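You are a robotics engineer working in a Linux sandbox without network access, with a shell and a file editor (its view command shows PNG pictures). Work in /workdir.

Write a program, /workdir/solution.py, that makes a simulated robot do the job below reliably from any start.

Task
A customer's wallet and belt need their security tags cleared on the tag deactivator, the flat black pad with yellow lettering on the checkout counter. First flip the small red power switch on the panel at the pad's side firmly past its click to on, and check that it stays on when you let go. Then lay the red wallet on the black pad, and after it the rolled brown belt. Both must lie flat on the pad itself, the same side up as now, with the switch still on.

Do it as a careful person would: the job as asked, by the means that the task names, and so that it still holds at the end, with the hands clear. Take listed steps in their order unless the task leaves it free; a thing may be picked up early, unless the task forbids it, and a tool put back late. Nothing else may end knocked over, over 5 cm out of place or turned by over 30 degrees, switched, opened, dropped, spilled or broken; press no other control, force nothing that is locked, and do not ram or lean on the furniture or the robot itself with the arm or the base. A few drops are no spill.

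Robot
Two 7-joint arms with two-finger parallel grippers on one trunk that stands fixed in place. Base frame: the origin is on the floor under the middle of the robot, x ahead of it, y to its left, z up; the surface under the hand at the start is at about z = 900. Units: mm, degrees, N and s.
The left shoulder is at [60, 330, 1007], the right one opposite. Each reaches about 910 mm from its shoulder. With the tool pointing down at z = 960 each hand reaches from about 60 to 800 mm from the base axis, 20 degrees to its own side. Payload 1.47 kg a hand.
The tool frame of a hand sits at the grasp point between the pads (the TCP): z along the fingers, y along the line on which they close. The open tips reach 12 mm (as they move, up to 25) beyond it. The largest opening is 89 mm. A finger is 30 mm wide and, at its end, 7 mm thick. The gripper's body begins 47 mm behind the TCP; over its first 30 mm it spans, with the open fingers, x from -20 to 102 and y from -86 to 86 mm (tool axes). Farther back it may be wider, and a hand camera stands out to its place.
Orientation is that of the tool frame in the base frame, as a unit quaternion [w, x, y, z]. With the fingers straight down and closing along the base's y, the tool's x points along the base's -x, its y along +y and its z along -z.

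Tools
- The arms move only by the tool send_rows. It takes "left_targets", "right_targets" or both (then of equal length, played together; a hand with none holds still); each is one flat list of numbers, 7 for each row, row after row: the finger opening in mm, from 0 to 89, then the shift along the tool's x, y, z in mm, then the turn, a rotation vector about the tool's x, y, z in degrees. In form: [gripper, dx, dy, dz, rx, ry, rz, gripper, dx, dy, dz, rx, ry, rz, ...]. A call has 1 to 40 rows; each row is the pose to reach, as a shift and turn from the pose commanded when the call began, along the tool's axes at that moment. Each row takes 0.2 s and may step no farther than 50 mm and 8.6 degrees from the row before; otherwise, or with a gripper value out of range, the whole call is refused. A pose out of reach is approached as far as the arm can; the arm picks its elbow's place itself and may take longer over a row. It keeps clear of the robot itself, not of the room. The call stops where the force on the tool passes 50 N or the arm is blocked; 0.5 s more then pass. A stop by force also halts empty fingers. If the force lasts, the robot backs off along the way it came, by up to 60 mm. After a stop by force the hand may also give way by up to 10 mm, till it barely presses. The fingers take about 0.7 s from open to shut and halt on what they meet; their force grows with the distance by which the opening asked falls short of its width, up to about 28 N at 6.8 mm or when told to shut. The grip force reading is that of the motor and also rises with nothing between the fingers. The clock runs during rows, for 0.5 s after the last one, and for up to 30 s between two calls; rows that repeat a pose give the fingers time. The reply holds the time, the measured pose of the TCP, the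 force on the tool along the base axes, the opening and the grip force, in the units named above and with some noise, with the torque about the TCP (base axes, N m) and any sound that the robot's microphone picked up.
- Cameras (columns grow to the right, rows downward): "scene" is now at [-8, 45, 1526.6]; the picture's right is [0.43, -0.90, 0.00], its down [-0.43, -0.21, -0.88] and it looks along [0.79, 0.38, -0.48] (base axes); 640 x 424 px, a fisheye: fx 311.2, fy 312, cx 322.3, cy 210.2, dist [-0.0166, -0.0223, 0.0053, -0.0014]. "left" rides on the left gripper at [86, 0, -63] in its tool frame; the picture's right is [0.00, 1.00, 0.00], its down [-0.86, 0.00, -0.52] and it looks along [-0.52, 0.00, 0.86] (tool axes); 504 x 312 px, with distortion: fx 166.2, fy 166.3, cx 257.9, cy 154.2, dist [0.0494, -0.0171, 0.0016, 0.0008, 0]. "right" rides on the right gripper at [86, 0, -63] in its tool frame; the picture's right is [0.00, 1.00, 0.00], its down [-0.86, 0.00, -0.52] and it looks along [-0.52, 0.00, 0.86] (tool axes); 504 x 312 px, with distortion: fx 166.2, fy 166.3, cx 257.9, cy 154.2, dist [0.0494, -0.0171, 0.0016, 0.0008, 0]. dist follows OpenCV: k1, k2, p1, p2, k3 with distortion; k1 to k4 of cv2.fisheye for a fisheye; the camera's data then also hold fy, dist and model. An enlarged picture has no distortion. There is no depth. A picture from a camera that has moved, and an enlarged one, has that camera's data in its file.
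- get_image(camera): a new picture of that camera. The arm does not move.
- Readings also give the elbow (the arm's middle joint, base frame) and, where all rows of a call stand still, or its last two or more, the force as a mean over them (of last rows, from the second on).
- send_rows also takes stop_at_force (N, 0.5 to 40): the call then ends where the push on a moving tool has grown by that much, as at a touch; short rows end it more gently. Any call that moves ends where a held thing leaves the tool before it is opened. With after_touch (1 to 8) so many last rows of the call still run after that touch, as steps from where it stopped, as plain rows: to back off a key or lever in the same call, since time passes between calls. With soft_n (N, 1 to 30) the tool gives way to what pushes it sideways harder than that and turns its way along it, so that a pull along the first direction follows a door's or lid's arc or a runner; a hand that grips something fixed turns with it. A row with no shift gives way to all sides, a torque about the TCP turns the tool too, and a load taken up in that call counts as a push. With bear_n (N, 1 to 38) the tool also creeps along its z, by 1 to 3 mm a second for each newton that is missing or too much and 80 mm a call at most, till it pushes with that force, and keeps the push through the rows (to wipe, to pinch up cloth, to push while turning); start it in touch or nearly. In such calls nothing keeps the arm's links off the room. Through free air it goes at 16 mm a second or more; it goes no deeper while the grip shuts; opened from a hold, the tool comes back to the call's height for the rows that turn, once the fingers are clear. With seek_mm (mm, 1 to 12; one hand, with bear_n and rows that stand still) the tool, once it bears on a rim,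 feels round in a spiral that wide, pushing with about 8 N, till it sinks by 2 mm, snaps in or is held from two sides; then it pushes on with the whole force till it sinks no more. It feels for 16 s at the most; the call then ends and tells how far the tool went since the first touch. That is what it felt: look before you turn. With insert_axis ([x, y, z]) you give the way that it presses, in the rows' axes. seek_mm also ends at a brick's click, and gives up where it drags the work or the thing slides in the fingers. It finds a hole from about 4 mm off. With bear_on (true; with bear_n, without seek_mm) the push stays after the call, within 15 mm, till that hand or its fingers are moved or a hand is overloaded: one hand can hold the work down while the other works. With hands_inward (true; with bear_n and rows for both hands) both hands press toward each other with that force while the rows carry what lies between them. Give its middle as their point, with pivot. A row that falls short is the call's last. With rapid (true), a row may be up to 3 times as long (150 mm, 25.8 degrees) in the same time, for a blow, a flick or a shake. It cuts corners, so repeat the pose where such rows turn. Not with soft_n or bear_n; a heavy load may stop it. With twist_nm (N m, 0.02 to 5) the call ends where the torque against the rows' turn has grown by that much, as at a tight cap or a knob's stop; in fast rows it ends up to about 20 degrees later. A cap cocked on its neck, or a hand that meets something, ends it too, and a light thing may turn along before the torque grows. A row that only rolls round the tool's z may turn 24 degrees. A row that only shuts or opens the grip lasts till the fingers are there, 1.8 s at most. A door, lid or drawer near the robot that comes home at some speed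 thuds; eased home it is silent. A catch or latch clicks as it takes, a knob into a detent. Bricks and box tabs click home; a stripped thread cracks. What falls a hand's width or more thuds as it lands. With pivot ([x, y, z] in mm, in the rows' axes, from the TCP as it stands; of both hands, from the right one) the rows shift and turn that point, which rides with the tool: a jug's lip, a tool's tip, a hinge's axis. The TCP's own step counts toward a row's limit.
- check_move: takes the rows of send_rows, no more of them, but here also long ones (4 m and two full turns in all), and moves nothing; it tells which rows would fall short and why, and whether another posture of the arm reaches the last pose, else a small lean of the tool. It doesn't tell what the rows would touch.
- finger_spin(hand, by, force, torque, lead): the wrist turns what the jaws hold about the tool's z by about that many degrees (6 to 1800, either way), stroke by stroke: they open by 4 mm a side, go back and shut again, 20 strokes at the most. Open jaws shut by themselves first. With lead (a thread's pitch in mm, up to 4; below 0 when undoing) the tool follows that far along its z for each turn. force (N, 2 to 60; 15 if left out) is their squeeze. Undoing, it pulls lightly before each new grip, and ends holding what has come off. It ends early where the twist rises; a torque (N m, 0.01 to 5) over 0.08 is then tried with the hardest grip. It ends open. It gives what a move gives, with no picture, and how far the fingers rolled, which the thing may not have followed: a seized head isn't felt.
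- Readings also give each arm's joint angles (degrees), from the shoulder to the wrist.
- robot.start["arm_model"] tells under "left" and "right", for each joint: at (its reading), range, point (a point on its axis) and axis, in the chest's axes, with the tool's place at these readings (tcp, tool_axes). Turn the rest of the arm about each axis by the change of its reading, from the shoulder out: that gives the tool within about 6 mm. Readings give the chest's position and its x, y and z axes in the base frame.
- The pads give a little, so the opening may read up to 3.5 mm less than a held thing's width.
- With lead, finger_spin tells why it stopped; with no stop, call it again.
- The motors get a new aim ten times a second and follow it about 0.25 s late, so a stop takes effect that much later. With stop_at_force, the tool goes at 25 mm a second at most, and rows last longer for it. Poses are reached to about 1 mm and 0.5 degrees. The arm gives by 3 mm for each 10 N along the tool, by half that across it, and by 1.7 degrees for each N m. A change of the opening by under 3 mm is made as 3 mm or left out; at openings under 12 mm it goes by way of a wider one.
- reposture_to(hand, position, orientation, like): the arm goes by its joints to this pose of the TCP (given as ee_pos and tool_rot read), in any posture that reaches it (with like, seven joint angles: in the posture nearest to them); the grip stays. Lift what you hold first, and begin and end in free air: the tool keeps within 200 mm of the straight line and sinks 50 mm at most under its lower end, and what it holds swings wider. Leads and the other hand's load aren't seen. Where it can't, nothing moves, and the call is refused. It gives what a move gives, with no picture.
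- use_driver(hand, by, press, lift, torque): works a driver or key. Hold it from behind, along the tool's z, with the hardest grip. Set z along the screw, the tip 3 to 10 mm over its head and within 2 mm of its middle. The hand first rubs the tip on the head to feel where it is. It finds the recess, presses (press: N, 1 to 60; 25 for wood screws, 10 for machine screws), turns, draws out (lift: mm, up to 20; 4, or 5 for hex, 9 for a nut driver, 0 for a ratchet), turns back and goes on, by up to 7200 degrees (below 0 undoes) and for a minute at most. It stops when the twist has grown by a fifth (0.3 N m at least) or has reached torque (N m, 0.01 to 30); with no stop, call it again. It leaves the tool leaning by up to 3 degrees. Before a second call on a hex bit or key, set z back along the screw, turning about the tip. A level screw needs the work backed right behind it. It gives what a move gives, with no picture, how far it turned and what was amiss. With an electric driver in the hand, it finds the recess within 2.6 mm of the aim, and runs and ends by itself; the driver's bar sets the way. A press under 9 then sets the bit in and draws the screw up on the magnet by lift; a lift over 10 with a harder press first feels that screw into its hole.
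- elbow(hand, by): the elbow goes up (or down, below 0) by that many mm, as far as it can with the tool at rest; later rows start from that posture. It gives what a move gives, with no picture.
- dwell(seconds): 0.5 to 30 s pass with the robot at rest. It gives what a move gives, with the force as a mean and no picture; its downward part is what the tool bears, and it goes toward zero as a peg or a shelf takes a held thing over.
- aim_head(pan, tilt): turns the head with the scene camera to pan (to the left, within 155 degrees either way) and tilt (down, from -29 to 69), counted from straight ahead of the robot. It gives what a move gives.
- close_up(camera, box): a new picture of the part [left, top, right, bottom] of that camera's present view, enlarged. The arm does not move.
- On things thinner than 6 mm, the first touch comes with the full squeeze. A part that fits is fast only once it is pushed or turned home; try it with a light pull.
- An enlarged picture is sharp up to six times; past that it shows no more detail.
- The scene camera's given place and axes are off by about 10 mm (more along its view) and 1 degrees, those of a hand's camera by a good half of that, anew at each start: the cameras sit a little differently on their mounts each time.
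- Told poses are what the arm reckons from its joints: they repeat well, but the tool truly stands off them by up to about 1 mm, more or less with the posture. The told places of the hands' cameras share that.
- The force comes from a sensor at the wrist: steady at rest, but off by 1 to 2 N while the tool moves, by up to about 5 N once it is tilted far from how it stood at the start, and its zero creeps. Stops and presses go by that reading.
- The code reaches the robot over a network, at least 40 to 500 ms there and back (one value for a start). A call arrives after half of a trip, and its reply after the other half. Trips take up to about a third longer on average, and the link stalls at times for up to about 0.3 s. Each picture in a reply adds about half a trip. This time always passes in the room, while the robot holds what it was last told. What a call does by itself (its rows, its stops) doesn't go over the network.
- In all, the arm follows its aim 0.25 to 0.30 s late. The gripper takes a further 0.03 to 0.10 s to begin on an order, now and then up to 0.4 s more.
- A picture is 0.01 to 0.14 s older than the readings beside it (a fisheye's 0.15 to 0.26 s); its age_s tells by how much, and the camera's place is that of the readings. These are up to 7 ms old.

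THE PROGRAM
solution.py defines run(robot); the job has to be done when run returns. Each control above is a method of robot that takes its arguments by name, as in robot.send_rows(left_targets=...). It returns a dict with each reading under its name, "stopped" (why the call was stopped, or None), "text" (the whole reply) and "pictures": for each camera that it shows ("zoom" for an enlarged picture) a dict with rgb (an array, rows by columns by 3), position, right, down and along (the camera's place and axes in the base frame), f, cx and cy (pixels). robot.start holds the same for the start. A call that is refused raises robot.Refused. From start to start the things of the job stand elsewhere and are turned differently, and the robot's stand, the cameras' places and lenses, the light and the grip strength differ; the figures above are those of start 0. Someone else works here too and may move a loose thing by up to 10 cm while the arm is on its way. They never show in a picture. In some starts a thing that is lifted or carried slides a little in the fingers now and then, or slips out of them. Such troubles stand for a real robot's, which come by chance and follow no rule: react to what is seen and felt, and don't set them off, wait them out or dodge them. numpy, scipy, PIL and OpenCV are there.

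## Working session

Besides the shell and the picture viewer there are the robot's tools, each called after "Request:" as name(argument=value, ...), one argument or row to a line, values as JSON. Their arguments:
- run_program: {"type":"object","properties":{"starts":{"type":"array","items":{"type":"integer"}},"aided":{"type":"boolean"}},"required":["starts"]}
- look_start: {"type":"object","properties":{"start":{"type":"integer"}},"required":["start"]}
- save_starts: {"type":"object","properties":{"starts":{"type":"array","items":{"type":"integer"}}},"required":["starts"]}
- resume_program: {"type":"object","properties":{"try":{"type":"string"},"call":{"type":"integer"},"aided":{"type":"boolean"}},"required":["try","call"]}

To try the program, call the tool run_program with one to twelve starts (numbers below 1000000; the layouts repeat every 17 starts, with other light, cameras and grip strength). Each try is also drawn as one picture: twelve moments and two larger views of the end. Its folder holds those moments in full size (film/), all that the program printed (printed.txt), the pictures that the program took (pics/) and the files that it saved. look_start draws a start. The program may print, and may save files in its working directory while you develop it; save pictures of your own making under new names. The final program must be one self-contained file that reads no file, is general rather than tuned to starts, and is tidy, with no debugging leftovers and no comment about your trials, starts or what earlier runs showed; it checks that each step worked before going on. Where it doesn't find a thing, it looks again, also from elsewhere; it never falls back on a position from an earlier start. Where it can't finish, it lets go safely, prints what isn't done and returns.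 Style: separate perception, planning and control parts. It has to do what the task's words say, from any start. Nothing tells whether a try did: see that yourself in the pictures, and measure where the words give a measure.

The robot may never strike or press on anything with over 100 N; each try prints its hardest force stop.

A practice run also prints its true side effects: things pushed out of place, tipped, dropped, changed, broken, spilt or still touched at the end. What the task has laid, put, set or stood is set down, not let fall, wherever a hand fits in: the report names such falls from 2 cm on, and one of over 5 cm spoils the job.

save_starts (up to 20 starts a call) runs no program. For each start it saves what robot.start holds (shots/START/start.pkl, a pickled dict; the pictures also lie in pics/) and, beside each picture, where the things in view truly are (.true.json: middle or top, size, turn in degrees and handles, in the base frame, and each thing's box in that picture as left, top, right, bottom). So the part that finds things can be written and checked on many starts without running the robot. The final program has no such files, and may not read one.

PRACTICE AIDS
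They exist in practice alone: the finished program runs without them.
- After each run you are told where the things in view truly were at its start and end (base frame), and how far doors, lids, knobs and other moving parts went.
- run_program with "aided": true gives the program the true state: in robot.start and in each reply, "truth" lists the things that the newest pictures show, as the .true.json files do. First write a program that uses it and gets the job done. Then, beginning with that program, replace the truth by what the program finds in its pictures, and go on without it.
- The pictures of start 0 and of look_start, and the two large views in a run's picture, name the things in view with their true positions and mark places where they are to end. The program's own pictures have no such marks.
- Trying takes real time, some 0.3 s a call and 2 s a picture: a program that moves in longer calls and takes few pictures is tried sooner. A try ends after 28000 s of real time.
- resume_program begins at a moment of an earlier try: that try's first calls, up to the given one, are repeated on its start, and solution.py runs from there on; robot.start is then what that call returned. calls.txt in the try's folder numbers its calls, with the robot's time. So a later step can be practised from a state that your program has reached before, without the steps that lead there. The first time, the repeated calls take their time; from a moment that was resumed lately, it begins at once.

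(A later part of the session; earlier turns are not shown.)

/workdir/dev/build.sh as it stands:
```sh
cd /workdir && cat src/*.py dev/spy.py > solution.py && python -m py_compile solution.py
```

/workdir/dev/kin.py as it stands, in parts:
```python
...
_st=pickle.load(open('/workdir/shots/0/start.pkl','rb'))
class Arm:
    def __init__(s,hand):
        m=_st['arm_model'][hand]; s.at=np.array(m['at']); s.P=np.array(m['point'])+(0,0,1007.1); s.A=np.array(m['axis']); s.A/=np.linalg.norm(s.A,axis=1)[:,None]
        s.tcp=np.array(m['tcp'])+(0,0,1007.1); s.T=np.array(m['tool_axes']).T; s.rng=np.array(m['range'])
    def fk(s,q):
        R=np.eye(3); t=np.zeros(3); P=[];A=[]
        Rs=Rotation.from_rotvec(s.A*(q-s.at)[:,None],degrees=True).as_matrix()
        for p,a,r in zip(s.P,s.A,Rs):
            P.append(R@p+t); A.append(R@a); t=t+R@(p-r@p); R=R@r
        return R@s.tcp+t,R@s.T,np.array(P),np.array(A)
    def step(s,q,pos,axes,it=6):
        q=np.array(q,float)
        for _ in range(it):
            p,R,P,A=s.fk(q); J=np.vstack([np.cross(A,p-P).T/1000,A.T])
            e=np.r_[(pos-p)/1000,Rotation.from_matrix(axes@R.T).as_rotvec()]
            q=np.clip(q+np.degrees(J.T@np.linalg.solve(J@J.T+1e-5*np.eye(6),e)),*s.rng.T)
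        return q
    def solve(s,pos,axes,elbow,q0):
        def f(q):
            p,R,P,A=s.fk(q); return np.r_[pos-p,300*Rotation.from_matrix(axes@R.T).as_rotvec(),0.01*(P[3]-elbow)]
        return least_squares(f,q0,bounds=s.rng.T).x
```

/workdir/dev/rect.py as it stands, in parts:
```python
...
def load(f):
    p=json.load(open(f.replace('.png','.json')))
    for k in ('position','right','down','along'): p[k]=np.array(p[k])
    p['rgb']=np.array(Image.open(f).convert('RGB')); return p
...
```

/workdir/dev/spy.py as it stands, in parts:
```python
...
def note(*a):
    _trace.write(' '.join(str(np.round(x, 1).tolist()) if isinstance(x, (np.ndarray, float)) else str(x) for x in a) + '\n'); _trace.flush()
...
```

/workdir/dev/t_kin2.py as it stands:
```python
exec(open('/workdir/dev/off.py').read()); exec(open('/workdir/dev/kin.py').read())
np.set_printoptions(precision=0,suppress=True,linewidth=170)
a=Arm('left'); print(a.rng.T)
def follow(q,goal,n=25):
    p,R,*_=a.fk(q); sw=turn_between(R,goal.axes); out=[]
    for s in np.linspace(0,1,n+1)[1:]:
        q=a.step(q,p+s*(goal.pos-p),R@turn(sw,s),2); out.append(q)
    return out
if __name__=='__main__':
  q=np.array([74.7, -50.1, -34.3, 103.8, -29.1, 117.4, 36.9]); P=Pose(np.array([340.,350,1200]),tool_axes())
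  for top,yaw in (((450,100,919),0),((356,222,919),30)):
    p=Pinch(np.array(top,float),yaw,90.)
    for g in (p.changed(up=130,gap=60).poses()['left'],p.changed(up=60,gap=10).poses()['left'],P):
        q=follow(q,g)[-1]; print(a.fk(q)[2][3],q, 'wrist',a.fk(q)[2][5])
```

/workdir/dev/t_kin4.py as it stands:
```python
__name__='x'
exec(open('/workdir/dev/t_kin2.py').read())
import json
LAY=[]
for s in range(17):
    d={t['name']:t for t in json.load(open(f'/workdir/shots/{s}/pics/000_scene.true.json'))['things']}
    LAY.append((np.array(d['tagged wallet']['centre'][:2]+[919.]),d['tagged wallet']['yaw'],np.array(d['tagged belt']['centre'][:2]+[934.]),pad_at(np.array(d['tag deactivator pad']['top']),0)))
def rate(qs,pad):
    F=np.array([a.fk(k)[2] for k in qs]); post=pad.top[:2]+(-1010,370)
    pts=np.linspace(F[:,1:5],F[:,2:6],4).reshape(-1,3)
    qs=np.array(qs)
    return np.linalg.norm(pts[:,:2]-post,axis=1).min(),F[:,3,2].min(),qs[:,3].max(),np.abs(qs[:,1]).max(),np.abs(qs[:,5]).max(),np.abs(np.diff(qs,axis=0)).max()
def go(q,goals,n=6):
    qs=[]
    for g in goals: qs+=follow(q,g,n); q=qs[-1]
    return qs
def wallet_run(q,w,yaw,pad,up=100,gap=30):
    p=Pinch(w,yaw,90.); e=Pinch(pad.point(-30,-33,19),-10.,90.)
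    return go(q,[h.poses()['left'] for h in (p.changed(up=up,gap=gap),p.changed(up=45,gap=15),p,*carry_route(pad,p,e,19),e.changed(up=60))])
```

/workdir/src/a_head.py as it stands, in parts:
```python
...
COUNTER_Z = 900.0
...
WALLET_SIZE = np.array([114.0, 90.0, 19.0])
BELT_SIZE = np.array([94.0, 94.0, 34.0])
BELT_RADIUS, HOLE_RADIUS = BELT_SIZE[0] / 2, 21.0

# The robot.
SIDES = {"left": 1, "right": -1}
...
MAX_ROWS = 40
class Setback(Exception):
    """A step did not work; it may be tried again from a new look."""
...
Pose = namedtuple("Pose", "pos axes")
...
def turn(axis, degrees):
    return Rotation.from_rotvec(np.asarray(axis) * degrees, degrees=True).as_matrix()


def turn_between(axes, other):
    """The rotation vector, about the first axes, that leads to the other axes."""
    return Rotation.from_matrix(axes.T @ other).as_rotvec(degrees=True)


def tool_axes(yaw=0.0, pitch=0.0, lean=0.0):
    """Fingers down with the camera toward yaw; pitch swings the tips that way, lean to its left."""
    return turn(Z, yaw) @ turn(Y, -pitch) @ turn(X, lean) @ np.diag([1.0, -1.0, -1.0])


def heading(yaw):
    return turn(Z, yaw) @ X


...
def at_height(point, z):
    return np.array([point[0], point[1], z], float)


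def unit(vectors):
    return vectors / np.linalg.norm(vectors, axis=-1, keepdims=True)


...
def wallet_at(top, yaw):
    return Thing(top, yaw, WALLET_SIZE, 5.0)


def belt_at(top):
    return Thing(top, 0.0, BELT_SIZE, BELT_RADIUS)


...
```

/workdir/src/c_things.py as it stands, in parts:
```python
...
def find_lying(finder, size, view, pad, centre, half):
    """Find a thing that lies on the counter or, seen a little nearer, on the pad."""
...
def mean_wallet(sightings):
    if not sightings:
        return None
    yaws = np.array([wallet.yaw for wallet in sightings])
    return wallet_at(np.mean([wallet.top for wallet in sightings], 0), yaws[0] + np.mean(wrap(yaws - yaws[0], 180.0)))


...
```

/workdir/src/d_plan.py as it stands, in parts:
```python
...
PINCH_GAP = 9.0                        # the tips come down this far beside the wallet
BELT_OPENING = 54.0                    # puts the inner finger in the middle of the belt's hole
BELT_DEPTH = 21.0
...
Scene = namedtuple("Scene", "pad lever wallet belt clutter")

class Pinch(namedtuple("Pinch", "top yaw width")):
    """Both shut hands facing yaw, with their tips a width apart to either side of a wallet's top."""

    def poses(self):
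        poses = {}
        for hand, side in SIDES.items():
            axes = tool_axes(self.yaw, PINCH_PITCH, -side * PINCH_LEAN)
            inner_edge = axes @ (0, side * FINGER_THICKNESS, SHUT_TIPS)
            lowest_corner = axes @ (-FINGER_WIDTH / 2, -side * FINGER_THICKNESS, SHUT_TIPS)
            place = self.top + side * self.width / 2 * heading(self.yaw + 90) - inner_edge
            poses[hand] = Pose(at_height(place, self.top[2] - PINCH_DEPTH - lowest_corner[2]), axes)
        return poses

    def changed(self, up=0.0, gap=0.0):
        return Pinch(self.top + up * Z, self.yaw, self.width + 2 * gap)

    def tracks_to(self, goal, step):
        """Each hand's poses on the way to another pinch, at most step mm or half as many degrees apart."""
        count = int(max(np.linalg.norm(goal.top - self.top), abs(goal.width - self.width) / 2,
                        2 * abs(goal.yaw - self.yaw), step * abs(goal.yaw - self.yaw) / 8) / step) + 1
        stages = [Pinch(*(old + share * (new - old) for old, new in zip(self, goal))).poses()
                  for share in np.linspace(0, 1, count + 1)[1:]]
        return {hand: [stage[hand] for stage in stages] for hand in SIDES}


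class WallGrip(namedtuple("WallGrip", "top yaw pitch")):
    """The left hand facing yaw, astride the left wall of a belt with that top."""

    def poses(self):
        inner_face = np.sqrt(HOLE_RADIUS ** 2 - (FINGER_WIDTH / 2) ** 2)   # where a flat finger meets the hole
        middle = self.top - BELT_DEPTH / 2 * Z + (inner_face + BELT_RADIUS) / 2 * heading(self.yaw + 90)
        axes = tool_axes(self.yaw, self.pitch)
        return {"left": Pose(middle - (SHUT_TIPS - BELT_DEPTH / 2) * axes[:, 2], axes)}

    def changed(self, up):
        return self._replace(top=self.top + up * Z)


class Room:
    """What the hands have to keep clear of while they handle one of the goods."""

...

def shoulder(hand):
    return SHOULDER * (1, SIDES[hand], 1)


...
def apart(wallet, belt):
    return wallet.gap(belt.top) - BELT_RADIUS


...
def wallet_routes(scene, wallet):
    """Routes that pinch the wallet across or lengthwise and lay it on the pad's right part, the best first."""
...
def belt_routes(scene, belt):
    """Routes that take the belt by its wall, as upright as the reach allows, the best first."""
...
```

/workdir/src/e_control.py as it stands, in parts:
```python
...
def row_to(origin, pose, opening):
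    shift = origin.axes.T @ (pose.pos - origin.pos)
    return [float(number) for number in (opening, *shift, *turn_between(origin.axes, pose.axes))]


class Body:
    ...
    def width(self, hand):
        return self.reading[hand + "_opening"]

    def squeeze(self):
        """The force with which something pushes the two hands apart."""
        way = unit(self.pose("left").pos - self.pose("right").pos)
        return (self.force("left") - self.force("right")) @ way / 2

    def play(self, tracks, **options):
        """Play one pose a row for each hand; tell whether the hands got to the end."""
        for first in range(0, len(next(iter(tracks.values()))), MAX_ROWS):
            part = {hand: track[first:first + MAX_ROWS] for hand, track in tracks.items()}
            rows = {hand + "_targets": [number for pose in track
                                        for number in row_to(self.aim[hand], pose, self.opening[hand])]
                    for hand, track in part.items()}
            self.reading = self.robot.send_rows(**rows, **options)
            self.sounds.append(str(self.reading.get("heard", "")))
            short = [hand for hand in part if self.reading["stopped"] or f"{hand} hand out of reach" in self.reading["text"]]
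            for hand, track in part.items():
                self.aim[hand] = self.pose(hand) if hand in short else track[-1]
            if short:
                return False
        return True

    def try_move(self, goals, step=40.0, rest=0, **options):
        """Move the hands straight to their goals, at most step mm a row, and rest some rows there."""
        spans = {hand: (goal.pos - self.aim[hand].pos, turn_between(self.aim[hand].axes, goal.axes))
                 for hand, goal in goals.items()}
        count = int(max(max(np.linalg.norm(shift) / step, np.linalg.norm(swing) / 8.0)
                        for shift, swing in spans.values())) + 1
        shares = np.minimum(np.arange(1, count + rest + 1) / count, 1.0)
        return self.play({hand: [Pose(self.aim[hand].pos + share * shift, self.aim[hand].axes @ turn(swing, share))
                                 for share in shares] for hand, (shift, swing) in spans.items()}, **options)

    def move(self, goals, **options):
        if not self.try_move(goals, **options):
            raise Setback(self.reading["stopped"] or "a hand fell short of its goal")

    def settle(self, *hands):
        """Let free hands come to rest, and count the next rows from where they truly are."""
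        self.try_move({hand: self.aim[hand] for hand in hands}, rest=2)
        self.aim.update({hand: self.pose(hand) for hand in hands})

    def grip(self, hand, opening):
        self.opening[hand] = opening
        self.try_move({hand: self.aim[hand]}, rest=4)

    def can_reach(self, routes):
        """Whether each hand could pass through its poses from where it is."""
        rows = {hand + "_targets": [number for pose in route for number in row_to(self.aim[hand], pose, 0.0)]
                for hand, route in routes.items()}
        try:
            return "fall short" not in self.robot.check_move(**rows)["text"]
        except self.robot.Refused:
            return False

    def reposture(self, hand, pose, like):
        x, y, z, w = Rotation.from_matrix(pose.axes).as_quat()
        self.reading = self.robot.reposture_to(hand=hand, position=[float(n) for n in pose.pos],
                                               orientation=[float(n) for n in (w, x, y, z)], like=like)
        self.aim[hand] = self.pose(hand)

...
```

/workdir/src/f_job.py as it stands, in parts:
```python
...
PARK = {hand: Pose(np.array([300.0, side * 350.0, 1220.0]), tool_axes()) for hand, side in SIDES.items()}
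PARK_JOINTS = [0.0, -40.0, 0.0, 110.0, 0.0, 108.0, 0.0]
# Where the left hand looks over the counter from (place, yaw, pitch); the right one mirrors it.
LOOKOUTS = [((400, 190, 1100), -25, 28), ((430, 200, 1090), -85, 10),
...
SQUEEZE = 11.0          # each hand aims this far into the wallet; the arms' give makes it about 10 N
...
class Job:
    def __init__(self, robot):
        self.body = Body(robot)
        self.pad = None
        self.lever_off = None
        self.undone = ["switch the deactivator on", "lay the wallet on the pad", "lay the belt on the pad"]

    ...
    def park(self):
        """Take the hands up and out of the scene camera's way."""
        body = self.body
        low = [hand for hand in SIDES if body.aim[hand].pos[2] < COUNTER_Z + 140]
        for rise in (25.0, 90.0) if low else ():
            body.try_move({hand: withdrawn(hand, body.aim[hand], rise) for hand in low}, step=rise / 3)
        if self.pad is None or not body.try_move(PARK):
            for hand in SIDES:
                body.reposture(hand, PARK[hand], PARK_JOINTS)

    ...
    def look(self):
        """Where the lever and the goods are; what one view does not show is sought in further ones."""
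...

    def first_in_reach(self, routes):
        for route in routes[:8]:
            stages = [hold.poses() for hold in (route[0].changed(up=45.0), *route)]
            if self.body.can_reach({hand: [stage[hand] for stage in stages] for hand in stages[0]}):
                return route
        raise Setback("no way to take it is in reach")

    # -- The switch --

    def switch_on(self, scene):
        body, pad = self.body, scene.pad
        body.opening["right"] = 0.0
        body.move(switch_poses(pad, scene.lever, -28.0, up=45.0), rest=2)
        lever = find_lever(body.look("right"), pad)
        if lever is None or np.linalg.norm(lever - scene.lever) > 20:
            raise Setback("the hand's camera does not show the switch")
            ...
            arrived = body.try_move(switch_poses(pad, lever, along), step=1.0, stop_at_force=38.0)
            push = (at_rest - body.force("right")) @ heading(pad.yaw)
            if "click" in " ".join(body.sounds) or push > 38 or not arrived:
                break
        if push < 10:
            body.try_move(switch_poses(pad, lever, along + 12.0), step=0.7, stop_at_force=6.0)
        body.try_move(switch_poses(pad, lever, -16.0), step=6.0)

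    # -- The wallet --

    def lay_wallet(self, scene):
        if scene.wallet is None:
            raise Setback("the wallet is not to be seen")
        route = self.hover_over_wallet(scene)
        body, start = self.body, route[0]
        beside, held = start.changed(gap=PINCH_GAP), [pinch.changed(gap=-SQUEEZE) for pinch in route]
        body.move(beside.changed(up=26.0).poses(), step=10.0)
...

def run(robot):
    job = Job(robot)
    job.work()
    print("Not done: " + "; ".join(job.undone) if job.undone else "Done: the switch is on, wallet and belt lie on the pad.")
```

View /tmp/m.png

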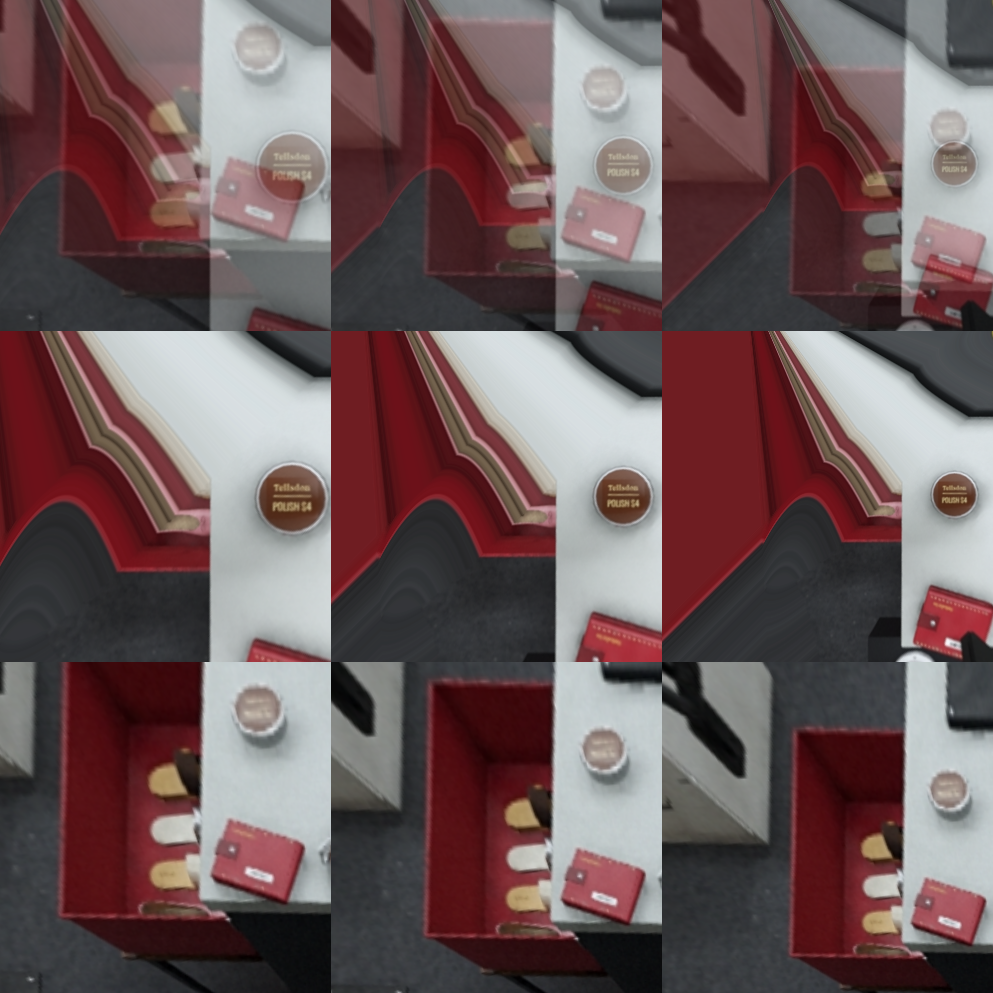

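```bash
cd /workdir && cp -r src src_old_ctx2 && python - <<'E'
import re
s=open('src/a_head.py').read()
s=s.replace('''def heading(yaw):''','''def blend(start, goal, share):
    """The pose at that share of the straight way from start to goal."""
    return Pose(start.pos + share * (goal.pos - start.pos),
                start.axes @ turn(turn_between(start.axes, goal.axes), share))


def shares(starts, goals, step):
    """Shares of the way from some poses to others, at most step mm and 8 degrees apart."""
    count = 1 + int(max(max(np.linalg.norm(goal.pos - starts[hand].pos) / step,
                            np.linalg.norm(turn_between(starts[hand].axes, goal.axes)) / 8.0)
                        for hand, goal in goals.items()))
    return np.arange(1, count + 1) / count


def heading(yaw):''')
s=s.replace('''BELT_RADIUS, HOLE_RADIUS = BELT_SIZE[0] / 2, 21.0
''','''BELT_RADIUS, HOLE_RADIUS = BELT_SIZE[0] / 2, 21.0
GATE_POST = (-1010.0, 370.0)                 # seen from the pad; it stands close behind the left shoulder
''')
open('src/a_head.py','w').write(s)

s=open('src/e_control.py').read()
a=s.index('        spans = {hand:'); b=s.index('    def move(self')
s=s[:a]+'''        stages = [*shares(self.aim, goals, step), *[1.0] * rest]
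        return self.play({hand: [blend(self.aim[hand], goal, share) for share in stages]
                          for hand, goal in goals.items()}, **options)

'''+s[b:]
s=s.replace('''    def can_reach(self, routes):
        """Whether each hand could pass through its poses from where it is."""
        rows = {hand + "_targets": [number for pose in route for number in row_to(self.aim[hand], pose, 0.0)]
                for hand, route in routes.items()}
        try:
            return "fall short" not in self.robot.check_move(**rows)["text"]
''','''    def spread(self, by):
        """Move each hand that far away from the other one."""
        way = unit(at_height(self.aim["left"].pos - self.aim["right"].pos, 0.0))
        self.try_move({hand: aim._replace(pos=aim.pos + by * SIDES[hand] * way) for hand, aim in self.aim.items()},
                      step=3.0)

    def can_reach(self, tracks):
        """Whether each hand could pass through its poses from where it is."""
        try:
            return "fall short" not in self.robot.check_move(**self.rows(tracks))["text"]
''')
a=s.index('    def play(self'); b=s.index('            self.sounds.append')
s=s[:a]+'''    def rows(self, tracks):
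        return {hand + "_targets": [number for pose in track
                                    for number in row_to(self.aim[hand], pose, self.opening[hand])]
                for hand, track in tracks.items()}

    def play(self, tracks, **options):
        """Play one pose a row for each hand; tell whether the hands got to the end."""
        for first in range(0, len(next(iter(tracks.values()))), MAX_ROWS):
            part = {hand: track[first:first + MAX_ROWS] for hand, track in tracks.items()}
            self.reading = self.robot.send_rows(**self.rows(part), **options)
'''+s[b:]
s=s.replace('''            short = [hand for hand in part if self.reading["stopped"] or f"{hand} hand out of reach" in self.reading["text"]]
''','''            short = [hand for hand in part
                     if self.reading["stopped"] or f"{hand} hand out of reach" in self.reading["text"]]
''')
open('src/e_control.py','w').write(s)

s=open('src/d_plan.py').read()
s=s.replace('''class Pinch(namedtuple("Pinch", "top yaw width")):''','''def tracks_of(holds):
    """Each hand's poses at these holds."""
    stages = [hold.poses() for hold in holds]
    return {hand: [stage[hand] for stage in stages] for hand in stages[0]}


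def tracks_between(start, goal, step):
    """Each hand's poses while one hold changes evenly into another."""
    return tracks_of([start._make(old + share * (new - old) for old, new in zip(start, goal))
                      for share in shares(start.poses(), goal.poses(), step)])


class Pinch(namedtuple("Pinch", "top yaw width")):''')
a=s.index('    def tracks_to(self'); b=s.index('class WallGrip')
s=s[:a]+'''    def hovering(self):
        return self.changed(up=45.0, gap=PINCH_GAP + 6)


'''+s[b:]
s=s.replace('''        return self._replace(top=self.top + up * Z)
''','''        return self._replace(top=self.top + up * Z)

    def hovering(self):
        return self.changed(up=50.0)
''')
s=s.replace('''def shoulder(hand):''','''class Arm:
    """An arm's chain of joints, to foresee where its elbow goes."""

    def __init__(self, model, chest):
        self.zero, self.limits = np.array(model["at"]), np.transpose(model["range"])
        self.points, self.axes = np.add(model["point"], chest), unit(np.array(model["axis"]))
        self.tool = Pose(np.add(model["tcp"], chest), np.transpose(model["tool_axes"]))

    def posed(self, joints):
        """The tool's pose, and the joints' places and axes, at these joint angles."""
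        shift, frame, points, axes = np.zeros(3), np.eye(3), [], []
        for point, axis, swing in zip(self.points, self.axes, turn(self.axes, (joints - self.zero)[:, None])):
            points.append(shift + frame @ point)
            axes.append(frame @ axis)
            frame = frame @ swing
            shift = points[-1] - frame @ point
        return Pose(shift + frame @ self.tool.pos, frame @ self.tool.axes), np.array(points), np.array(axes)

    def follow(self, joints, goals):
        """The joint angles while the tool goes straight from goal to goal with the least joint motion."""
        for start, goal in zip([self.posed(joints)[0], *goals], goals):
            for share in np.linspace(0, 1, 13)[1:]:
                aim, (tool, points, axes) = blend(start, goal, share), self.posed(joints)
                miss = [*(aim.pos - tool.pos) / 1000, *np.radians(tool.axes @ turn_between(tool.axes, aim.axes))]
                effect = np.hstack([np.cross(axes, tool.pos - points) / 1000, axes])
                change = effect @ np.linalg.solve(effect.T @ effect + 1e-5 * np.eye(6), miss)
                joints = np.clip(joints + np.degrees(change), *self.limits)
                yield joints


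def elbow_room(arm, joints, route, pad):
    """How well the left arm, starting so, clears the gate's post and stays up; below zero it does not."""
    way = np.array(list(arm.follow(joints, tracks_of([route[0].hovering(), *route])["left"])))
    if np.abs(np.diff(way, axis=0)).max() > 30:                  # the arm would swing round all at once
        return -np.inf
    points = np.array([arm.posed(joints)[1] for joints in way])
    links = np.linspace(points[:, 1:5], points[:, 2:6], 4) - pad.point(*GATE_POST)
    return min(np.linalg.norm(links[..., :2], axis=-1).min() - 160, points[:, 3, 2].min() - (COUNTER_Z - 30))


def shoulder(hand):''')
open('src/d_plan.py','w').write(s)

s=open('src/f_job.py').read()
a=s.index('PARK = '); b=s.index('# Where the left hand looks')
s=s[:a]+'''PARK = {hand: Pose(np.array([340.0, side * 350.0, 1200.0]), tool_axes()) for hand, side in SIDES.items()}
# Postures of the parked left arm, with its elbow swung ever farther out and away from the gate.
ELBOW_SWINGS = [(64, -45, -33, 105, -25, 114, 30), (78, -51, -35, 103, -30, 119, 38),
                (88, -57, -35, 102, -35, 124, 46), (96, -61, -34, 101, -39, 129, 52),
                (105, -66, -32, 100, -42, 134, 59)]
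PARK_JOINTS = {"left": ELBOW_SWINGS[2], "right": (0, -35, 0, 105, 0, 110, 0)}
'''+s[b:]
s=s.replace("body.reposture(hand, PARK[hand], PARK_JOINTS)","body.reposture(hand, PARK[hand], PARK_JOINTS[hand])")
s=s.replace('''        self.pad = None
        self.lever_off = None
''','''        self.left_arm = Arm(robot.start["arm_model"]["left"], robot.start["chest position"])
        self.pad = None
        self.lever_off = None
        self.tried = []
''',1)
a=s.index('    def first_in_reach'); b=s.index('    # -- The switch --')
s=s[:a]+s[b:]
a=s.index('    # -- The wallet --'); b=s.index('def run(robot)')
s=s[:a]+'''    # -- Fetching and carrying --

    def choose(self, routes):
        """The best route that the parked arms can follow, untried ones first; swings the left elbow for it."""
        def tries(route):
            return sum(np.linalg.norm(hold.top - route[0].top) < 15 and abs(hold.yaw - route[0].yaw) < 10
                       for hold in self.tried)

        for route in sorted(routes, key=tries)[:8]:
            room, joints = max((elbow_room(self.left_arm, joints, route, self.pad), joints) for joints in ELBOW_SWINGS)
            note('NOTE route', route[0], float(room), joints[0])
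            if room > 0:
                self.body.reposture("left", PARK["left"], joints)
                if self.body.can_reach(tracks_of([route[0].hovering(), *route])):
                    self.tried.append(route[0])
                    return route
        raise Setback("no way to take it is in reach")

    def home_in(self, scene, thing, routes_for, sight):
        """Hover over a thing and correct the route by what the hands' cameras show of it."""
        route = self.choose(routes_for(scene, thing))
        for _ in range(3):
            self.body.move(route[0].hovering().poses(), rest=2)
            seen, last = sight(route[0].top), route[0]
            if seen is None:
                raise Setback("the hands' cameras do not show it")
            note('seen', seen.top, float(seen.yaw))
            route = min(routes_for(scene, seen), key=lambda route: abs(route[0].yaw - last.yaw), default=None)
            shift = np.linalg.norm(seen.top - last.top)
            if route is None or shift > 35 or abs(route[0].yaw - last.yaw) > 15:
                raise Setback("it has been moved")
            if shift < 10:
                return route
        raise Setback("it does not stay in one place")

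    def carry(self, holds, steps, is_held):
        """Go through the holds while the thing is held; if the way is barred, take it back to where it lay."""
        for count, step in enumerate(steps, 1):
            arrived = self.body.play(tracks_between(holds[count - 1], holds[count], step))
            if not is_held():
                raise Setback("it is not held")
            if not arrived:
                for hold in reversed(holds[:count]):
                    if is_held():
                        self.body.try_move(hold.poses(), step=6.0)
                raise Setback("the hands did not get through with it")

    def lay_wallet(self, scene):
        def sight(top):
            sightings = [find_lying(find_wallet, WALLET_SIZE, body.look(hand), scene.pad, top, 110.0) for hand in SIDES]
            return mean_wallet([wallet for wallet in sightings if wallet])

        def is_held():
            note('squeeze', body.squeeze() - at_rest)
            return body.squeeze() - at_rest > 3.5

        if scene.wallet is None:
            raise Setback("the wallet is not to be seen")
        body = self.body
        body.opening.update(left=0.0, right=0.0)
        route = self.home_in(scene, scene.wallet, wallet_routes, sight)
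        beside, held = route[0].changed(gap=PINCH_GAP), [pinch.changed(gap=-SQUEEZE) for pinch in route]
        body.move(beside.changed(up=26.0).poses(), step=10.0)
        body.settle(*SIDES)
        body.move(beside.poses(), step=3.0, stop_at_force=5.0)
        at_rest = body.squeeze()
        try:
            self.carry([beside, held[0]], (3.0,), is_held)
            self.carry(held, (8.0, 18.0, 15.0, 4.0), is_held)
        finally:
            body.spread(SQUEEZE + 5)

    def lay_belt(self, scene):
        def sight(top):
            return find_lying(find_belt, BELT_SIZE, body.look("left"), scene.pad, top, 110.0)

        def is_held():
            return 24 < body.width("left") < 42

        if scene.belt is None:
            raise Setback("the belt is not to be seen")
        body = self.body
        body.opening["left"] = BELT_OPENING
        *way, end = self.home_in(scene, scene.belt, belt_routes, sight)
        body.move(way[0].changed(up=BELT_DEPTH + 8).poses(), step=10.0)
        body.settle("left")
        body.move(way[0].poses(), step=3.0, stop_at_force=5.0)
        try:
            body.grip("left", 0.0)
            if not is_held():
                raise Setback("the fingers did not take the belt's wall")
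            self.carry(way, (8.0, 20.0, 15.0), is_held)
            body.try_move(end.changed(up=-4.0).poses(), step=2.0, stop_at_force=4.0)
        finally:
            body.grip("left", BELT_OPENING)


'''+s[b:]
open('src/f_job.py','w').write(s)
s=open('src/e_control.py').read()
s=s.replace("like=like)","like=list(like))")
open('src/e_control.py','w').write(s)
E
cat > /tmp/t.py <<'E'
exec(open('/workdir/dev/t_kin4.py').read())
st=pickle.load(open('shots/3/start.pkl','rb')); arm=Arm.__new__(Arm)
exec(compile(src,'sol','exec'))
arm=Arm(st['arm_model']['left'],st['chest position'])
t=time.time()
for s,(w,y,b,pad) in enumerate(LAY):
    W=wallet_at(w,y); B=belt_at(b); sc=Scene(pad,pad.point(-56,-175,46),W,B,np.array([[0.,900,920]]))
    line=f'{s} '
    for r in wallet_routes(sc,W): line+=f'yaw {r[0].yaw:4.0f} '+str(np.array([elbow_room(arm,j,r,pad) for j in ELBOW_SWINGS]))
    sc=sc._replace(wallet=wallet_at(r[-1].top,-10)); r=belt_routes(sc,B)[0]
    line+=f' belt {r[0].yaw:.0f} {r[0].pitch} '+str(np.array([elbow_room(arm,j,r,pad) for j in ELBOW_SWINGS]))
    print(line)
print(time.time()-t)
E
python /tmp/t.py
```

```text
[[-175. -116. -175.   -3. -175.  -95. -175.]
 [ 175.  118.  175.  181.  175.  178.  175.]]
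0 yaw   52 [ 45.  93. 134. 155. 171.]yaw  -38 [ 75. 125. 152. 111.  62.] belt -43 0 [ 78. 127. 154. 165. 172.]
1 yaw   -1 [ 41.  88. 115.  62.  32.]yaw   89 [ -1. -inf  81. 116. 148.] belt -46 0 [ 77. 126. 153. 165. 172.]
2 yaw   73 [-79. -inf  14.  55.  85.]yaw  -17 [-6. 25. 40. 32. 32.] belt -42 10 [-inf  73. 101. 113. 126.]
3 yaw   25 [ 68. 119. 148. 161. 172.]yaw  -65 [ 81. 129. 154. 149. 113.] belt -55 0 [ 76. -inf 153. 165. 172.]
4 yaw   56 [ 17. -inf 113. 139. 156.]yaw  -34 [ 92. 132.  98.  44.  31.] belt -20 4 [ 97. 137. 152. 158. 158.]
5 yaw  -10 [52. 89. 90. 40. 36.]yaw   80 [  8.  54. -inf -inf 146.] belt -29 4 [-inf 136. 151. 158. 158.]
6 yaw    0 [ 91. 132. 149. 158. 158.]yaw  -90 [104. 140. 154. 158. 141.] belt -49 4 [ 95. 135. 151. 158. 158.]
7 yaw  -47 [ 97. 136. 151. 158. 132.]yaw   43 [ 80. 125. 146. 158. 158.] belt -57 4 [ 95. 135. 150. 158. 158.]
8 yaw   15 [-24.  32.  81.  93.  35.]yaw  105 [  4.  37.  72. 105. 142.] belt -37 0 [ 67. 117. 151. 174. 187.]
9 yaw  -27 [ 96. 136. 151. 158. 151.]yaw   63 [ 81. 125. 147. -inf 158.] belt -57 4 [ 96. -inf 151. 158. 158.]
10 yaw  -38 [114. 141. 151. 151. 133.]yaw   52 [ 90. 128. 145. -inf 151.] belt -37 8 [117. 143. 151. 151. 151.]
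11 yaw   44 [-35. -inf  63.  93. 112.]yaw  -46 [ 26.  73. 101.  72.  31.] belt -37 10 [ 33.  80. 106. 117. 126.]
12 yaw   11 [-2. 55. 90. 61. 34.]yaw  101 [  4. -inf  80. 113. 146.] belt -31 0 [ 80. 128. 154. 166. 172.]
13 yaw   -7 [113. 141. 151. 151. 151.]yaw   83 [ 94. 131. 148. 145. -inf] belt -34 8 [-inf 140. 151. 151. 151.]
14 yaw   -5 [ 46.  82.  98. 109.  96.]yaw   85 [ -4.  39.  73. -inf 109.] belt -57 14 [ 52. -inf 101. 109. 109.]
15 yaw   62 [-33. -inf  58.  86. 102.]yaw  -28 [47. 82. 85. 31. 31.] belt -41 14 [ 53.  88. 102. 109. 109.]
16 yaw   39 [ 29. -inf 119. 142. 158.]yaw  -51 [ 94. 133. 100.  46.  31.] belt -34 4 [ 96. 136. 151. 158. 158.]
6.602282285690308
```

```bash
cd /workdir && cat > /tmp/t2.py <<'E'
exec(open('/workdir/dev/t_kin4.py').read())
st=pickle.load(open('shots/3/start.pkl','rb'))
exec(compile(src,'sol','exec'))
arm=Arm(st['arm_model']['left'],st['chest position'])
for s,kind,j in ((3,'b',1),(4,'w',1),(13,'b',0)):
    w,y,b,pad=LAY[s]
    W=wallet_at(w,y); B=belt_at(b); sc=Scene(pad,pad.point(-56,-175,46),W,B,np.array([[0.,900,920]]))
    R=wallet_routes(sc,W); r=R[0]
    if kind=='b': r=belt_routes(sc._replace(wallet=wallet_at(R[-1][-1].top,-10)),B)[0]
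    way=np.array(list(arm.follow(ELBOW_SWINGS[j],tracks_of([r[0].hovering(),*r])['left'])))
    i=np.abs(np.diff(way,axis=0)).max(1).argmax(); print(s,i); print(way[i-2:i+4])
E
python /tmp/t2.py
```

```text
[[-175. -116. -175.   -3. -175.  -95. -175.]
 [ 175.  118.  175.  181.  175.  178.  175.]]
3 11
[[ 120.  -23.  -63.  116.  -21.   75.   18.]
 [ 129.  -15.  -73.  114.  -16.   71.   11.]
 [ 143.   -4.  -90.  111.   -6.   66.    1.]
 [ 175.   -8. -127.  111.   -8.   67.    3.]
 [ 175.   -5. -123.  112.   -5.   66.    0.]
 [ 175.   -6. -122.  112.   -6.   65.    1.]]
4 46
[[  87.  -13.  -60.  133.  -26.   25.   49.]
 [  99.   -9.  -72.  129.  -12.   23.   32.]
 [ 119.   -2.  -92.  124.    9.   24.   10.]
 [ 175.  -52. -175.  121.  -95.   20.   79.]
 [ 166.   20. -150.  163.  -41.   -1.   30.]
 [ 175.  -26. -175.  119.   -1.   41.    3.]]
13 43
[[102. -15. -71. 121. -18.  57.  12.]
 [109.  -9. -79. 117. -12.  56.   7.]
 [123.   1. -98. 114.   0.  55.  -1.]
 [126. -47. -82. 110. -60.  56.  43.]
 [135. -47. -86. 103. -49.  77.  30.]
 [143. -46. -94.  97. -51.  76.  32.]]
```

```bash
cd /workdir && python - <<'E'
s=open('src/d_plan.py').read()
a=s.index('def elbow_room'); b=s.index('def shoulder(hand)')
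s=s[:a]+'''def elbow_room(arm, joints, route, pad):
    """How well the left arm, starting so, clears the gate's post, stays up and moves evenly; below zero it does not."""
    way = np.array(list(arm.follow(joints, tracks_of([route[0].hovering(), *route])["left"])))
    points = np.array([arm.posed(joints)[1] for joints in way])
    links = np.linspace(points[:, 1:5], points[:, 2:6], 4) - pad.point(*GATE_POST)
    return min(np.linalg.norm(links[..., :2], axis=-1).min() - 160,
               points[:, 3, 2].min() - (COUNTER_Z - 30),
               8 * (28 - np.abs(np.diff(way, axis=0)).max()))


'''+s[b:]
open('src/d_plan.py','w').write(s)
E
cat > /tmp/t2.py <<'E'
exec(open('/workdir/dev/t_kin4.py').read())
ar=Arm('right'); q=ar.solve(PARK['right'].pos,PARK['right'].axes,np.array([-40,-330,1290]),np.array([0,-35,0,105,0,110,0.])); print(q,ar.fk(q)[2][3])
st=pickle.load(open('shots/3/start.pkl','rb'))
exec(compile(src,'sol','exec'))
arm=Arm(st['arm_model']['left'],st['chest position']); ra=Arm(st['arm_model']['right'],st['chest position'])
for s,(w,y,b,pad) in enumerate(LAY):
    W=wallet_at(w,y); B=belt_at(b); sc=Scene(pad,pad.point(-56,-175,46),W,B,np.array([[0.,900,920]]))
    line=f'{s} '
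    for r in wallet_routes(sc,W):
        way=np.array(list(ra.follow(q,tracks_of([r[0].hovering(),*r])['right'])))
        line+=f'yaw {r[0].yaw:4.0f} '+str(np.array([elbow_room(arm,j,r,pad) for j in ELBOW_SWINGS]))+f' R{np.abs(np.diff(way,axis=0)).max():.0f}/{np.abs(way[:,1]).min():.0f} '
    sc=sc._replace(wallet=wallet_at(r[-1].top,-10)); r=belt_routes(sc,B)[0]
    line+=f' belt '+str(np.array([elbow_room(arm,j,r,pad) for j in ELBOW_SWINGS]))
    print(line)
E
python /tmp/t2.py
```

```text
[[-175. -116. -175.   -3. -175.  -95. -175.]
 [ 175.  118.  175.  181.  175.  178.  175.]]
[ -1. -31.  -2. 107.  -1. 105.  -3.] [ -47. -330. 1285.]
0 yaw   52 [ 45.  93. 134. 155. 163.] R9/3 yaw  -38 [ 75. 125. 152. 111.  62.] R18/7  belt [ 78.  65. 149. 153. 153.]
1 yaw   -1 [ 41.  88. 115.  62.  32.] R29/5 yaw   89 [  -1. -167.   81.  116.  129.] R16/3  belt [ 77.  88. 153. 153. 153.]
2 yaw   73 [ -79. -174.   14.   55.   85.] R9/3 yaw  -17 [-6. 25. 40. 32. 32.] R16/14  belt [-260.   73.  101.  113.  126.]
3 yaw   25 [ 68. 119. 148. 161. 172.] R6/0 yaw  -65 [ 81. 129. 154. 149. 113.] R17/10  belt [ 76. -70. 136. 155. 155.]
4 yaw   56 [  17. -610.  113.  139.  156.] R8/2 yaw  -34 [ 92. 132.  98.  44.  31.] R13/2  belt [ 97.  12. 117. 123. 124.]
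5 yaw  -10 [52. 89. 90. 40. 36.] R10/1 yaw   80 [   8.   15. -206.  -64.  124.] R11/0  belt [-83. 136. 151. 158. 158.]
6 yaw    0 [  3. 132. 149. 158. 158.] R7/0 yaw  -90 [104. 113. 114. 114. 116.] R69/3  belt [ 95. 135. 151. 158. 158.]
7 yaw  -47 [ 97. 136. 151. 158. 132.] R8/2 yaw   43 [ 80. 104.  71. 143. 158.] R10/0  belt [ 95. 135. 150. 158. 158.]
8 yaw   15 [-24.  32.  81.  93.  35.] R18/1 yaw  105 [  4.  37.  72. 105. 113.] R63/1  belt [ 67. 117. 151. 171. 171.]
9 yaw  -27 [ 88. 136. 151. 158. 151.] R8/0 yaw   63 [  81.  100.  101. -108.   24.] R14/1  belt [  96. -488.  119.  149.  158.]
10 yaw  -38 [114. 141. 151. 151. 133.] R7/1 yaw   52 [ 90.  86.  60. -46. 149.] R10/1  belt [ 75. 102. 151. 151. 151.]
11 yaw   44 [ -35. -148.   63.   93.  112.] R7/1 yaw  -46 [ 26.  73. 101.  72.  31.] R12/20  belt [ 33.  72. 106. 117. 126.]
12 yaw   11 [-2. 55. 90. 61. 34.] R20/3 yaw  101 [  4. -44.  66. 113. 120.] R25/3  belt [  0. 110. 154. 155. 156.]
13 yaw   -7 [113. 141. 151. 151. 151.] R8/1 yaw   83 [ 79.  76.  76.  77. -45.] R15/0  belt [-258.  140.  151.  151.  151.]
14 yaw   -5 [ 46.  82.  98. 109.  96.] R8/0 yaw   85 [  -4.   36.   -0. -120.  109.] R12/2  belt [   52. -2576.   101.   109.   109.]
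15 yaw   62 [-33. -33.  36.  86. 102.] R8/2 yaw  -28 [47. 82. 85. 31. 31.] R18/6  belt [ 53.  78. 102. 109. 109.]
16 yaw   39 [  29. -283.  119.  142.  158.] R7/1 yaw  -51 [ 94. 133. 100.  46.  31.] R31/4  belt [ 37. 127. 151. 158. 158.]
```

```bash
cd /workdir && sh dev/build.sh
```

```text
(no output)
```

Request:
run_program(
  starts=[53,55,56,59,62,66],
  aided=true,
)

```text
start 53: the program ran to its end; ended at 143 s after 73 calls; force stops 0; side effects: none; picture: runs/023_start53/film.png
truly, at the start (base frame, mm): tag deactivator power switch middle [754.0, -95.0, 964.0], turned to -25.0 degrees (shut -25.0, open 25.0); tagged wallet middle [356.0, 221.0, 909.0], turned 73.0 degrees; tag deactivator pad top [810.0, 80.0, 922.0], turned -90.0 degrees; tagged belt middle [354.0, 69.0, 917.0], turned -133.0 degrees
truly, at the end (base frame, mm): tag deactivator power switch middle [766.0, -95.0, 964.0], turned to 25.0 degrees (shut -25.0, open 25.0); tagged wallet middle [785.0, 49.0, 931.0], turned -10.0 degrees; tag deactivator pad top [810.0, 80.0, 922.0], turned -90.0 degrees; tagged belt middle [768.0, 163.0, 939.0], turned -102.0 degrees; priced polish tin middle [568.0, 220.0, 912.0], turned -90.0 degrees
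truly, parts that move: tag deactivator power switch turns from -25 (shut) to 25 (open) degrees: -25 at the start, -25 to 25 on the way, 25 at the end; cash register clear key slides from 0 (shut) to 5 (open) mm: -0 at the start, -0 to -0 on the way, -0 at the end
Done: the switch is on, wallet and belt lie on the pad.

start 55: the program ran to its end; ended at 139 s after 88 calls; force stops 0; side effects: none; picture: runs/023_start55/film.png
truly, at the start (base frame, mm): tag deactivator power switch middle [704.0, -145.0, 964.0], turned to -25.0 degrees (shut -25.0, open 25.0); tagged wallet middle [393.0, 166.0, 909.0], turned -124.0 degrees; tag deactivator pad top [760.0, 30.0, 922.0], turned -90.0 degrees; tagged belt middle [586.0, -107.0, 917.0], turned -50.0 degrees; priced polish tin middle [550.0, 104.0, 912.0], turned -90.0 degrees
truly, at the end (base frame, mm): tag deactivator power switch middle [716.0, -145.0, 964.0], turned to 25.0 degrees (shut -25.0, open 25.0); tagged wallet middle [734.0, -1.0, 931.0], turned 170.0 degrees; tag deactivator pad top [760.0, 30.0, 922.0], turned -90.0 degrees; tagged belt middle [717.0, 113.0, 939.0], turned -70.0 degrees; cash register clear key middle [517.0, -660.0, 1057.0], slid to -0.0 (shut 0.0, open 5.0); priced polish tin middle [550.0, 104.0, 912.0], turned -90.0 degrees
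truly, parts that move: tag deactivator power switch turns from -25 (shut) to 25 (open) degrees: -25 at the start, -25 to 25 on the way, 25 at the end; cash register clear key slides from 0 (shut) to 5 (open) mm: -0 at the start, -0 to -0 on the way, -0 at the end
Setback: it is not held
Done: the switch is on, wallet and belt lie on the pad.

start 56: the program ran to its end; ended at 172 s after 86 calls; force stops 0; side effects: none; picture: runs/023_start56/film.png
truly, at the start (base frame, mm): tag deactivator power switch middle [704.0, -145.0, 964.0], turned to -25.0 degrees (shut -25.0, open 25.0); tagged wallet middle [313.0, 148.0, 909.0], turned -100.0 degrees; tag deactivator pad top [760.0, 30.0, 922.0], turned -90.0 degrees; tagged belt middle [560.0, 56.0, 917.0], turned -9.0 degrees; cash register clear key middle [517.0, -660.0, 1057.0], slid to -0.0 (shut 0.0, open 5.0); coin middle [348.0, -622.0, 915.0], turned -50.0 degrees; coin middle [348.0, -590.0, 915.0], turned -90.0 degrees; cash register drawer middle [424.0, -750.0, 931.0], slid to 0.0 (shut 0.0, open 260.0); cash register cash key middle [517.0, -840.0, 1057.0], slid to -0.0 (shut 0.0, open 5.0); priced polish tin middle [550.0, 206.0, 912.0], turned -90.0 degrees
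truly, at the end (base frame, mm): tag deactivator power switch middle [716.0, -145.0, 964.0], turned to 25.0 degrees (shut -25.0, open 25.0); tagged wallet middle [726.0, -17.0, 931.0], turned -99.0 degrees; tag deactivator pad top [760.0, 30.0, 922.0], turned -90.0 degrees; tagged belt middle [718.0, 111.0, 939.0], turned -18.0 degrees; priced polish tin middle [550.0, 206.0, 912.0], turned -90.0 degrees; cash register clear key middle [517.0, -660.0, 1057.0], slid to -0.0 (shut 0.0, open 5.0)
truly, parts that move: tag deactivator power switch turns from -25 (shut) to 25 (open) degrees: -25 at the start, -25 to 25 on the way, 25 at the end; cash register clear key slides from 0 (shut) to 5 (open) mm: -0 at the start, -0 to -0 on the way, -0 at the end; cash register drawer slides from 0 (shut) to 260 (open) mm: 0 at the start, 0 to 0 on the way, 0 at the end; cash register cash key slides from 0 (shut) to 5 (open) mm: -0 at the start, -0 to -0 on the way, -0 at the end
Setback: stopped in row 8 (right hand): the force on the tool changed by as much as was asked; the commanded pose now lies on the row's line, as far along as the tool got
Done: the switch is on, wallet and belt lie on the pad.

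start 59: the program ran to its end; ended at 153 s after 100 calls; force stops 0; side effects: none; picture: runs/023_start59/film.png
truly, at the start (base frame, mm): tag deactivator power switch middle [704.0, -45.0, 964.0], turned to -25.0 degrees (shut -25.0, open 25.0); tagged wallet middle [410.0, 224.0, 909.0], turned 15.0 degrees; tag deactivator pad top [760.0, 130.0, 922.0], turned -90.0 degrees; tagged belt middle [453.0, 33.0, 917.0], turned -153.0 degrees; priced polish tin middle [550.0, 224.0, 912.0], turned -90.0 degrees
truly, at the end (base frame, mm): tag deactivator power switch middle [716.0, -45.0, 964.0], turned to 25.0 degrees (shut -25.0, open 25.0); tagged wallet middle [735.0, 98.0, 931.0], turned -10.0 degrees; tag deactivator pad top [760.0, 130.0, 922.0], turned -90.0 degrees; tagged belt middle [719.0, 214.0, 939.0], turned -98.0 degrees; cash register clear key middle [517.0, -560.0, 1057.0], slid to -0.0 (shut 0.0, open 5.0); priced polish tin middle [550.0, 224.0, 912.0], turned -90.0 degrees; cash register drawer middle [424.0, -650.0, 931.0], slid to 0.0 (shut 0.0, open 260.0)
truly, parts that move: tag deactivator power switch turns from -25 (shut) to 25 (open) degrees: -25 at the start, -25 to 25 on the way, 25 at the end; cash register clear key slides from 0 (shut) to 5 (open) mm: -0 at the start, -0 to -0 on the way, -0 at the end; cash register drawer slides from 0 (shut) to 260 (open) mm: 0 at the start, 0 to 0 on the way, 0 at the end; cash register cash key slides from 0 (shut) to 5 (open) mm: -0 at the start, -0 to -0 on the way, -0 at the end
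Setback: the fingers did not take the belt's wall
Setback: stopped in row 7 (left hand): the force on the tool changed by as much as was asked; the commanded pose now lies on the row's line, as far along as the tool got
Done: the switch is on, wallet and belt lie on the pad.

start 62: the program ran to its end; ended at 122 s after 72 calls; force stops 0; side effects: none; picture: runs/023_start62/film.png
truly, at the start (base frame, mm): tagged wallet middle [363.0, 104.0, 909.0], turned 134.0 degrees; tag deactivator pad top [810.0, 80.0, 922.0], turned -90.0 degrees; tagged belt middle [618.0, -97.0, 917.0], turned -60.0 degrees; priced polish tin middle [600.0, 118.0, 912.0], turned -90.0 degrees
truly, at the end (base frame, mm): tag deactivator power switch middle [766.0, -95.0, 964.0], turned to 25.0 degrees (shut -25.0, open 25.0); tagged wallet middle [776.0, 38.0, 931.0], turned 81.0 degrees; tag deactivator pad top [810.0, 80.0, 922.0], turned -90.0 degrees; tagged belt middle [769.0, 164.0, 939.0], turned -73.0 degrees; cash register clear key middle [567.0, -610.0, 1057.0], slid to -0.0 (shut 0.0, open 5.0)
truly, parts that move: cash register clear key slides from 0 (shut) to 5 (open) mm: -0 at the start, -0 to -0 on the way, -0 at the end; tag deactivator power switch turns from -25 (shut) to 25 (open) degrees: -25 at the start, -25 to 25 on the way, 25 at the end
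Done: the switch is on, wallet and belt lie on the pad.

start 66: the program ran to its end; ended at 123 s after 72 calls; force stops 0; side effects: none; picture: runs/023_start66/film.png
truly, at the start (base frame, mm): tagged wallet middle [377.0, 176.0, 909.0], turned 62.0 degrees; tag deactivator pad top [810.0, 30.0, 922.0], turned -90.0 degrees; tagged belt middle [543.0, -90.0, 917.0], turned 99.0 degrees; cash register clear key middle [567.0, -660.0, 1057.0], slid to -0.0 (shut 0.0, open 5.0); cash register drawer middle [474.0, -750.0, 931.0], slid to 0.0 (shut 0.0, open 260.0); priced polish tin middle [522.0, 170.0, 912.0], turned -90.0 degrees
truly, at the end (base frame, mm): tag deactivator power switch middle [766.0, -145.0, 964.0], turned to 25.0 degrees (shut -25.0, open 25.0); tagged wallet middle [775.0, -14.0, 931.0], turned 81.0 degrees; tag deactivator pad top [810.0, 30.0, 922.0], turned -90.0 degrees; tagged belt middle [766.0, 114.0, 939.0], turned 123.0 degrees; priced polish tin middle [522.0, 170.0, 912.0], turned -90.0 degrees; cash register clear key middle [567.0, -660.0, 1057.0], slid to -0.0 (shut 0.0, open 5.0)
truly, parts that move: cash register clear key slides from 0 (shut) to 5 (open) mm: -0 at the start, -0 to -0 on the way, -0 at the end; cash register drawer slides from 0 (shut) to 260 (open) mm: 0 at the start, 0 to 0 on the way, 0 at the end; tag deactivator power switch turns from -25 (shut) to 25 (open) degrees: -25 at the start, -25 to 25 on the way, 25 at the end
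Done: the switch is on, wallet and belt lie on the pad.
```

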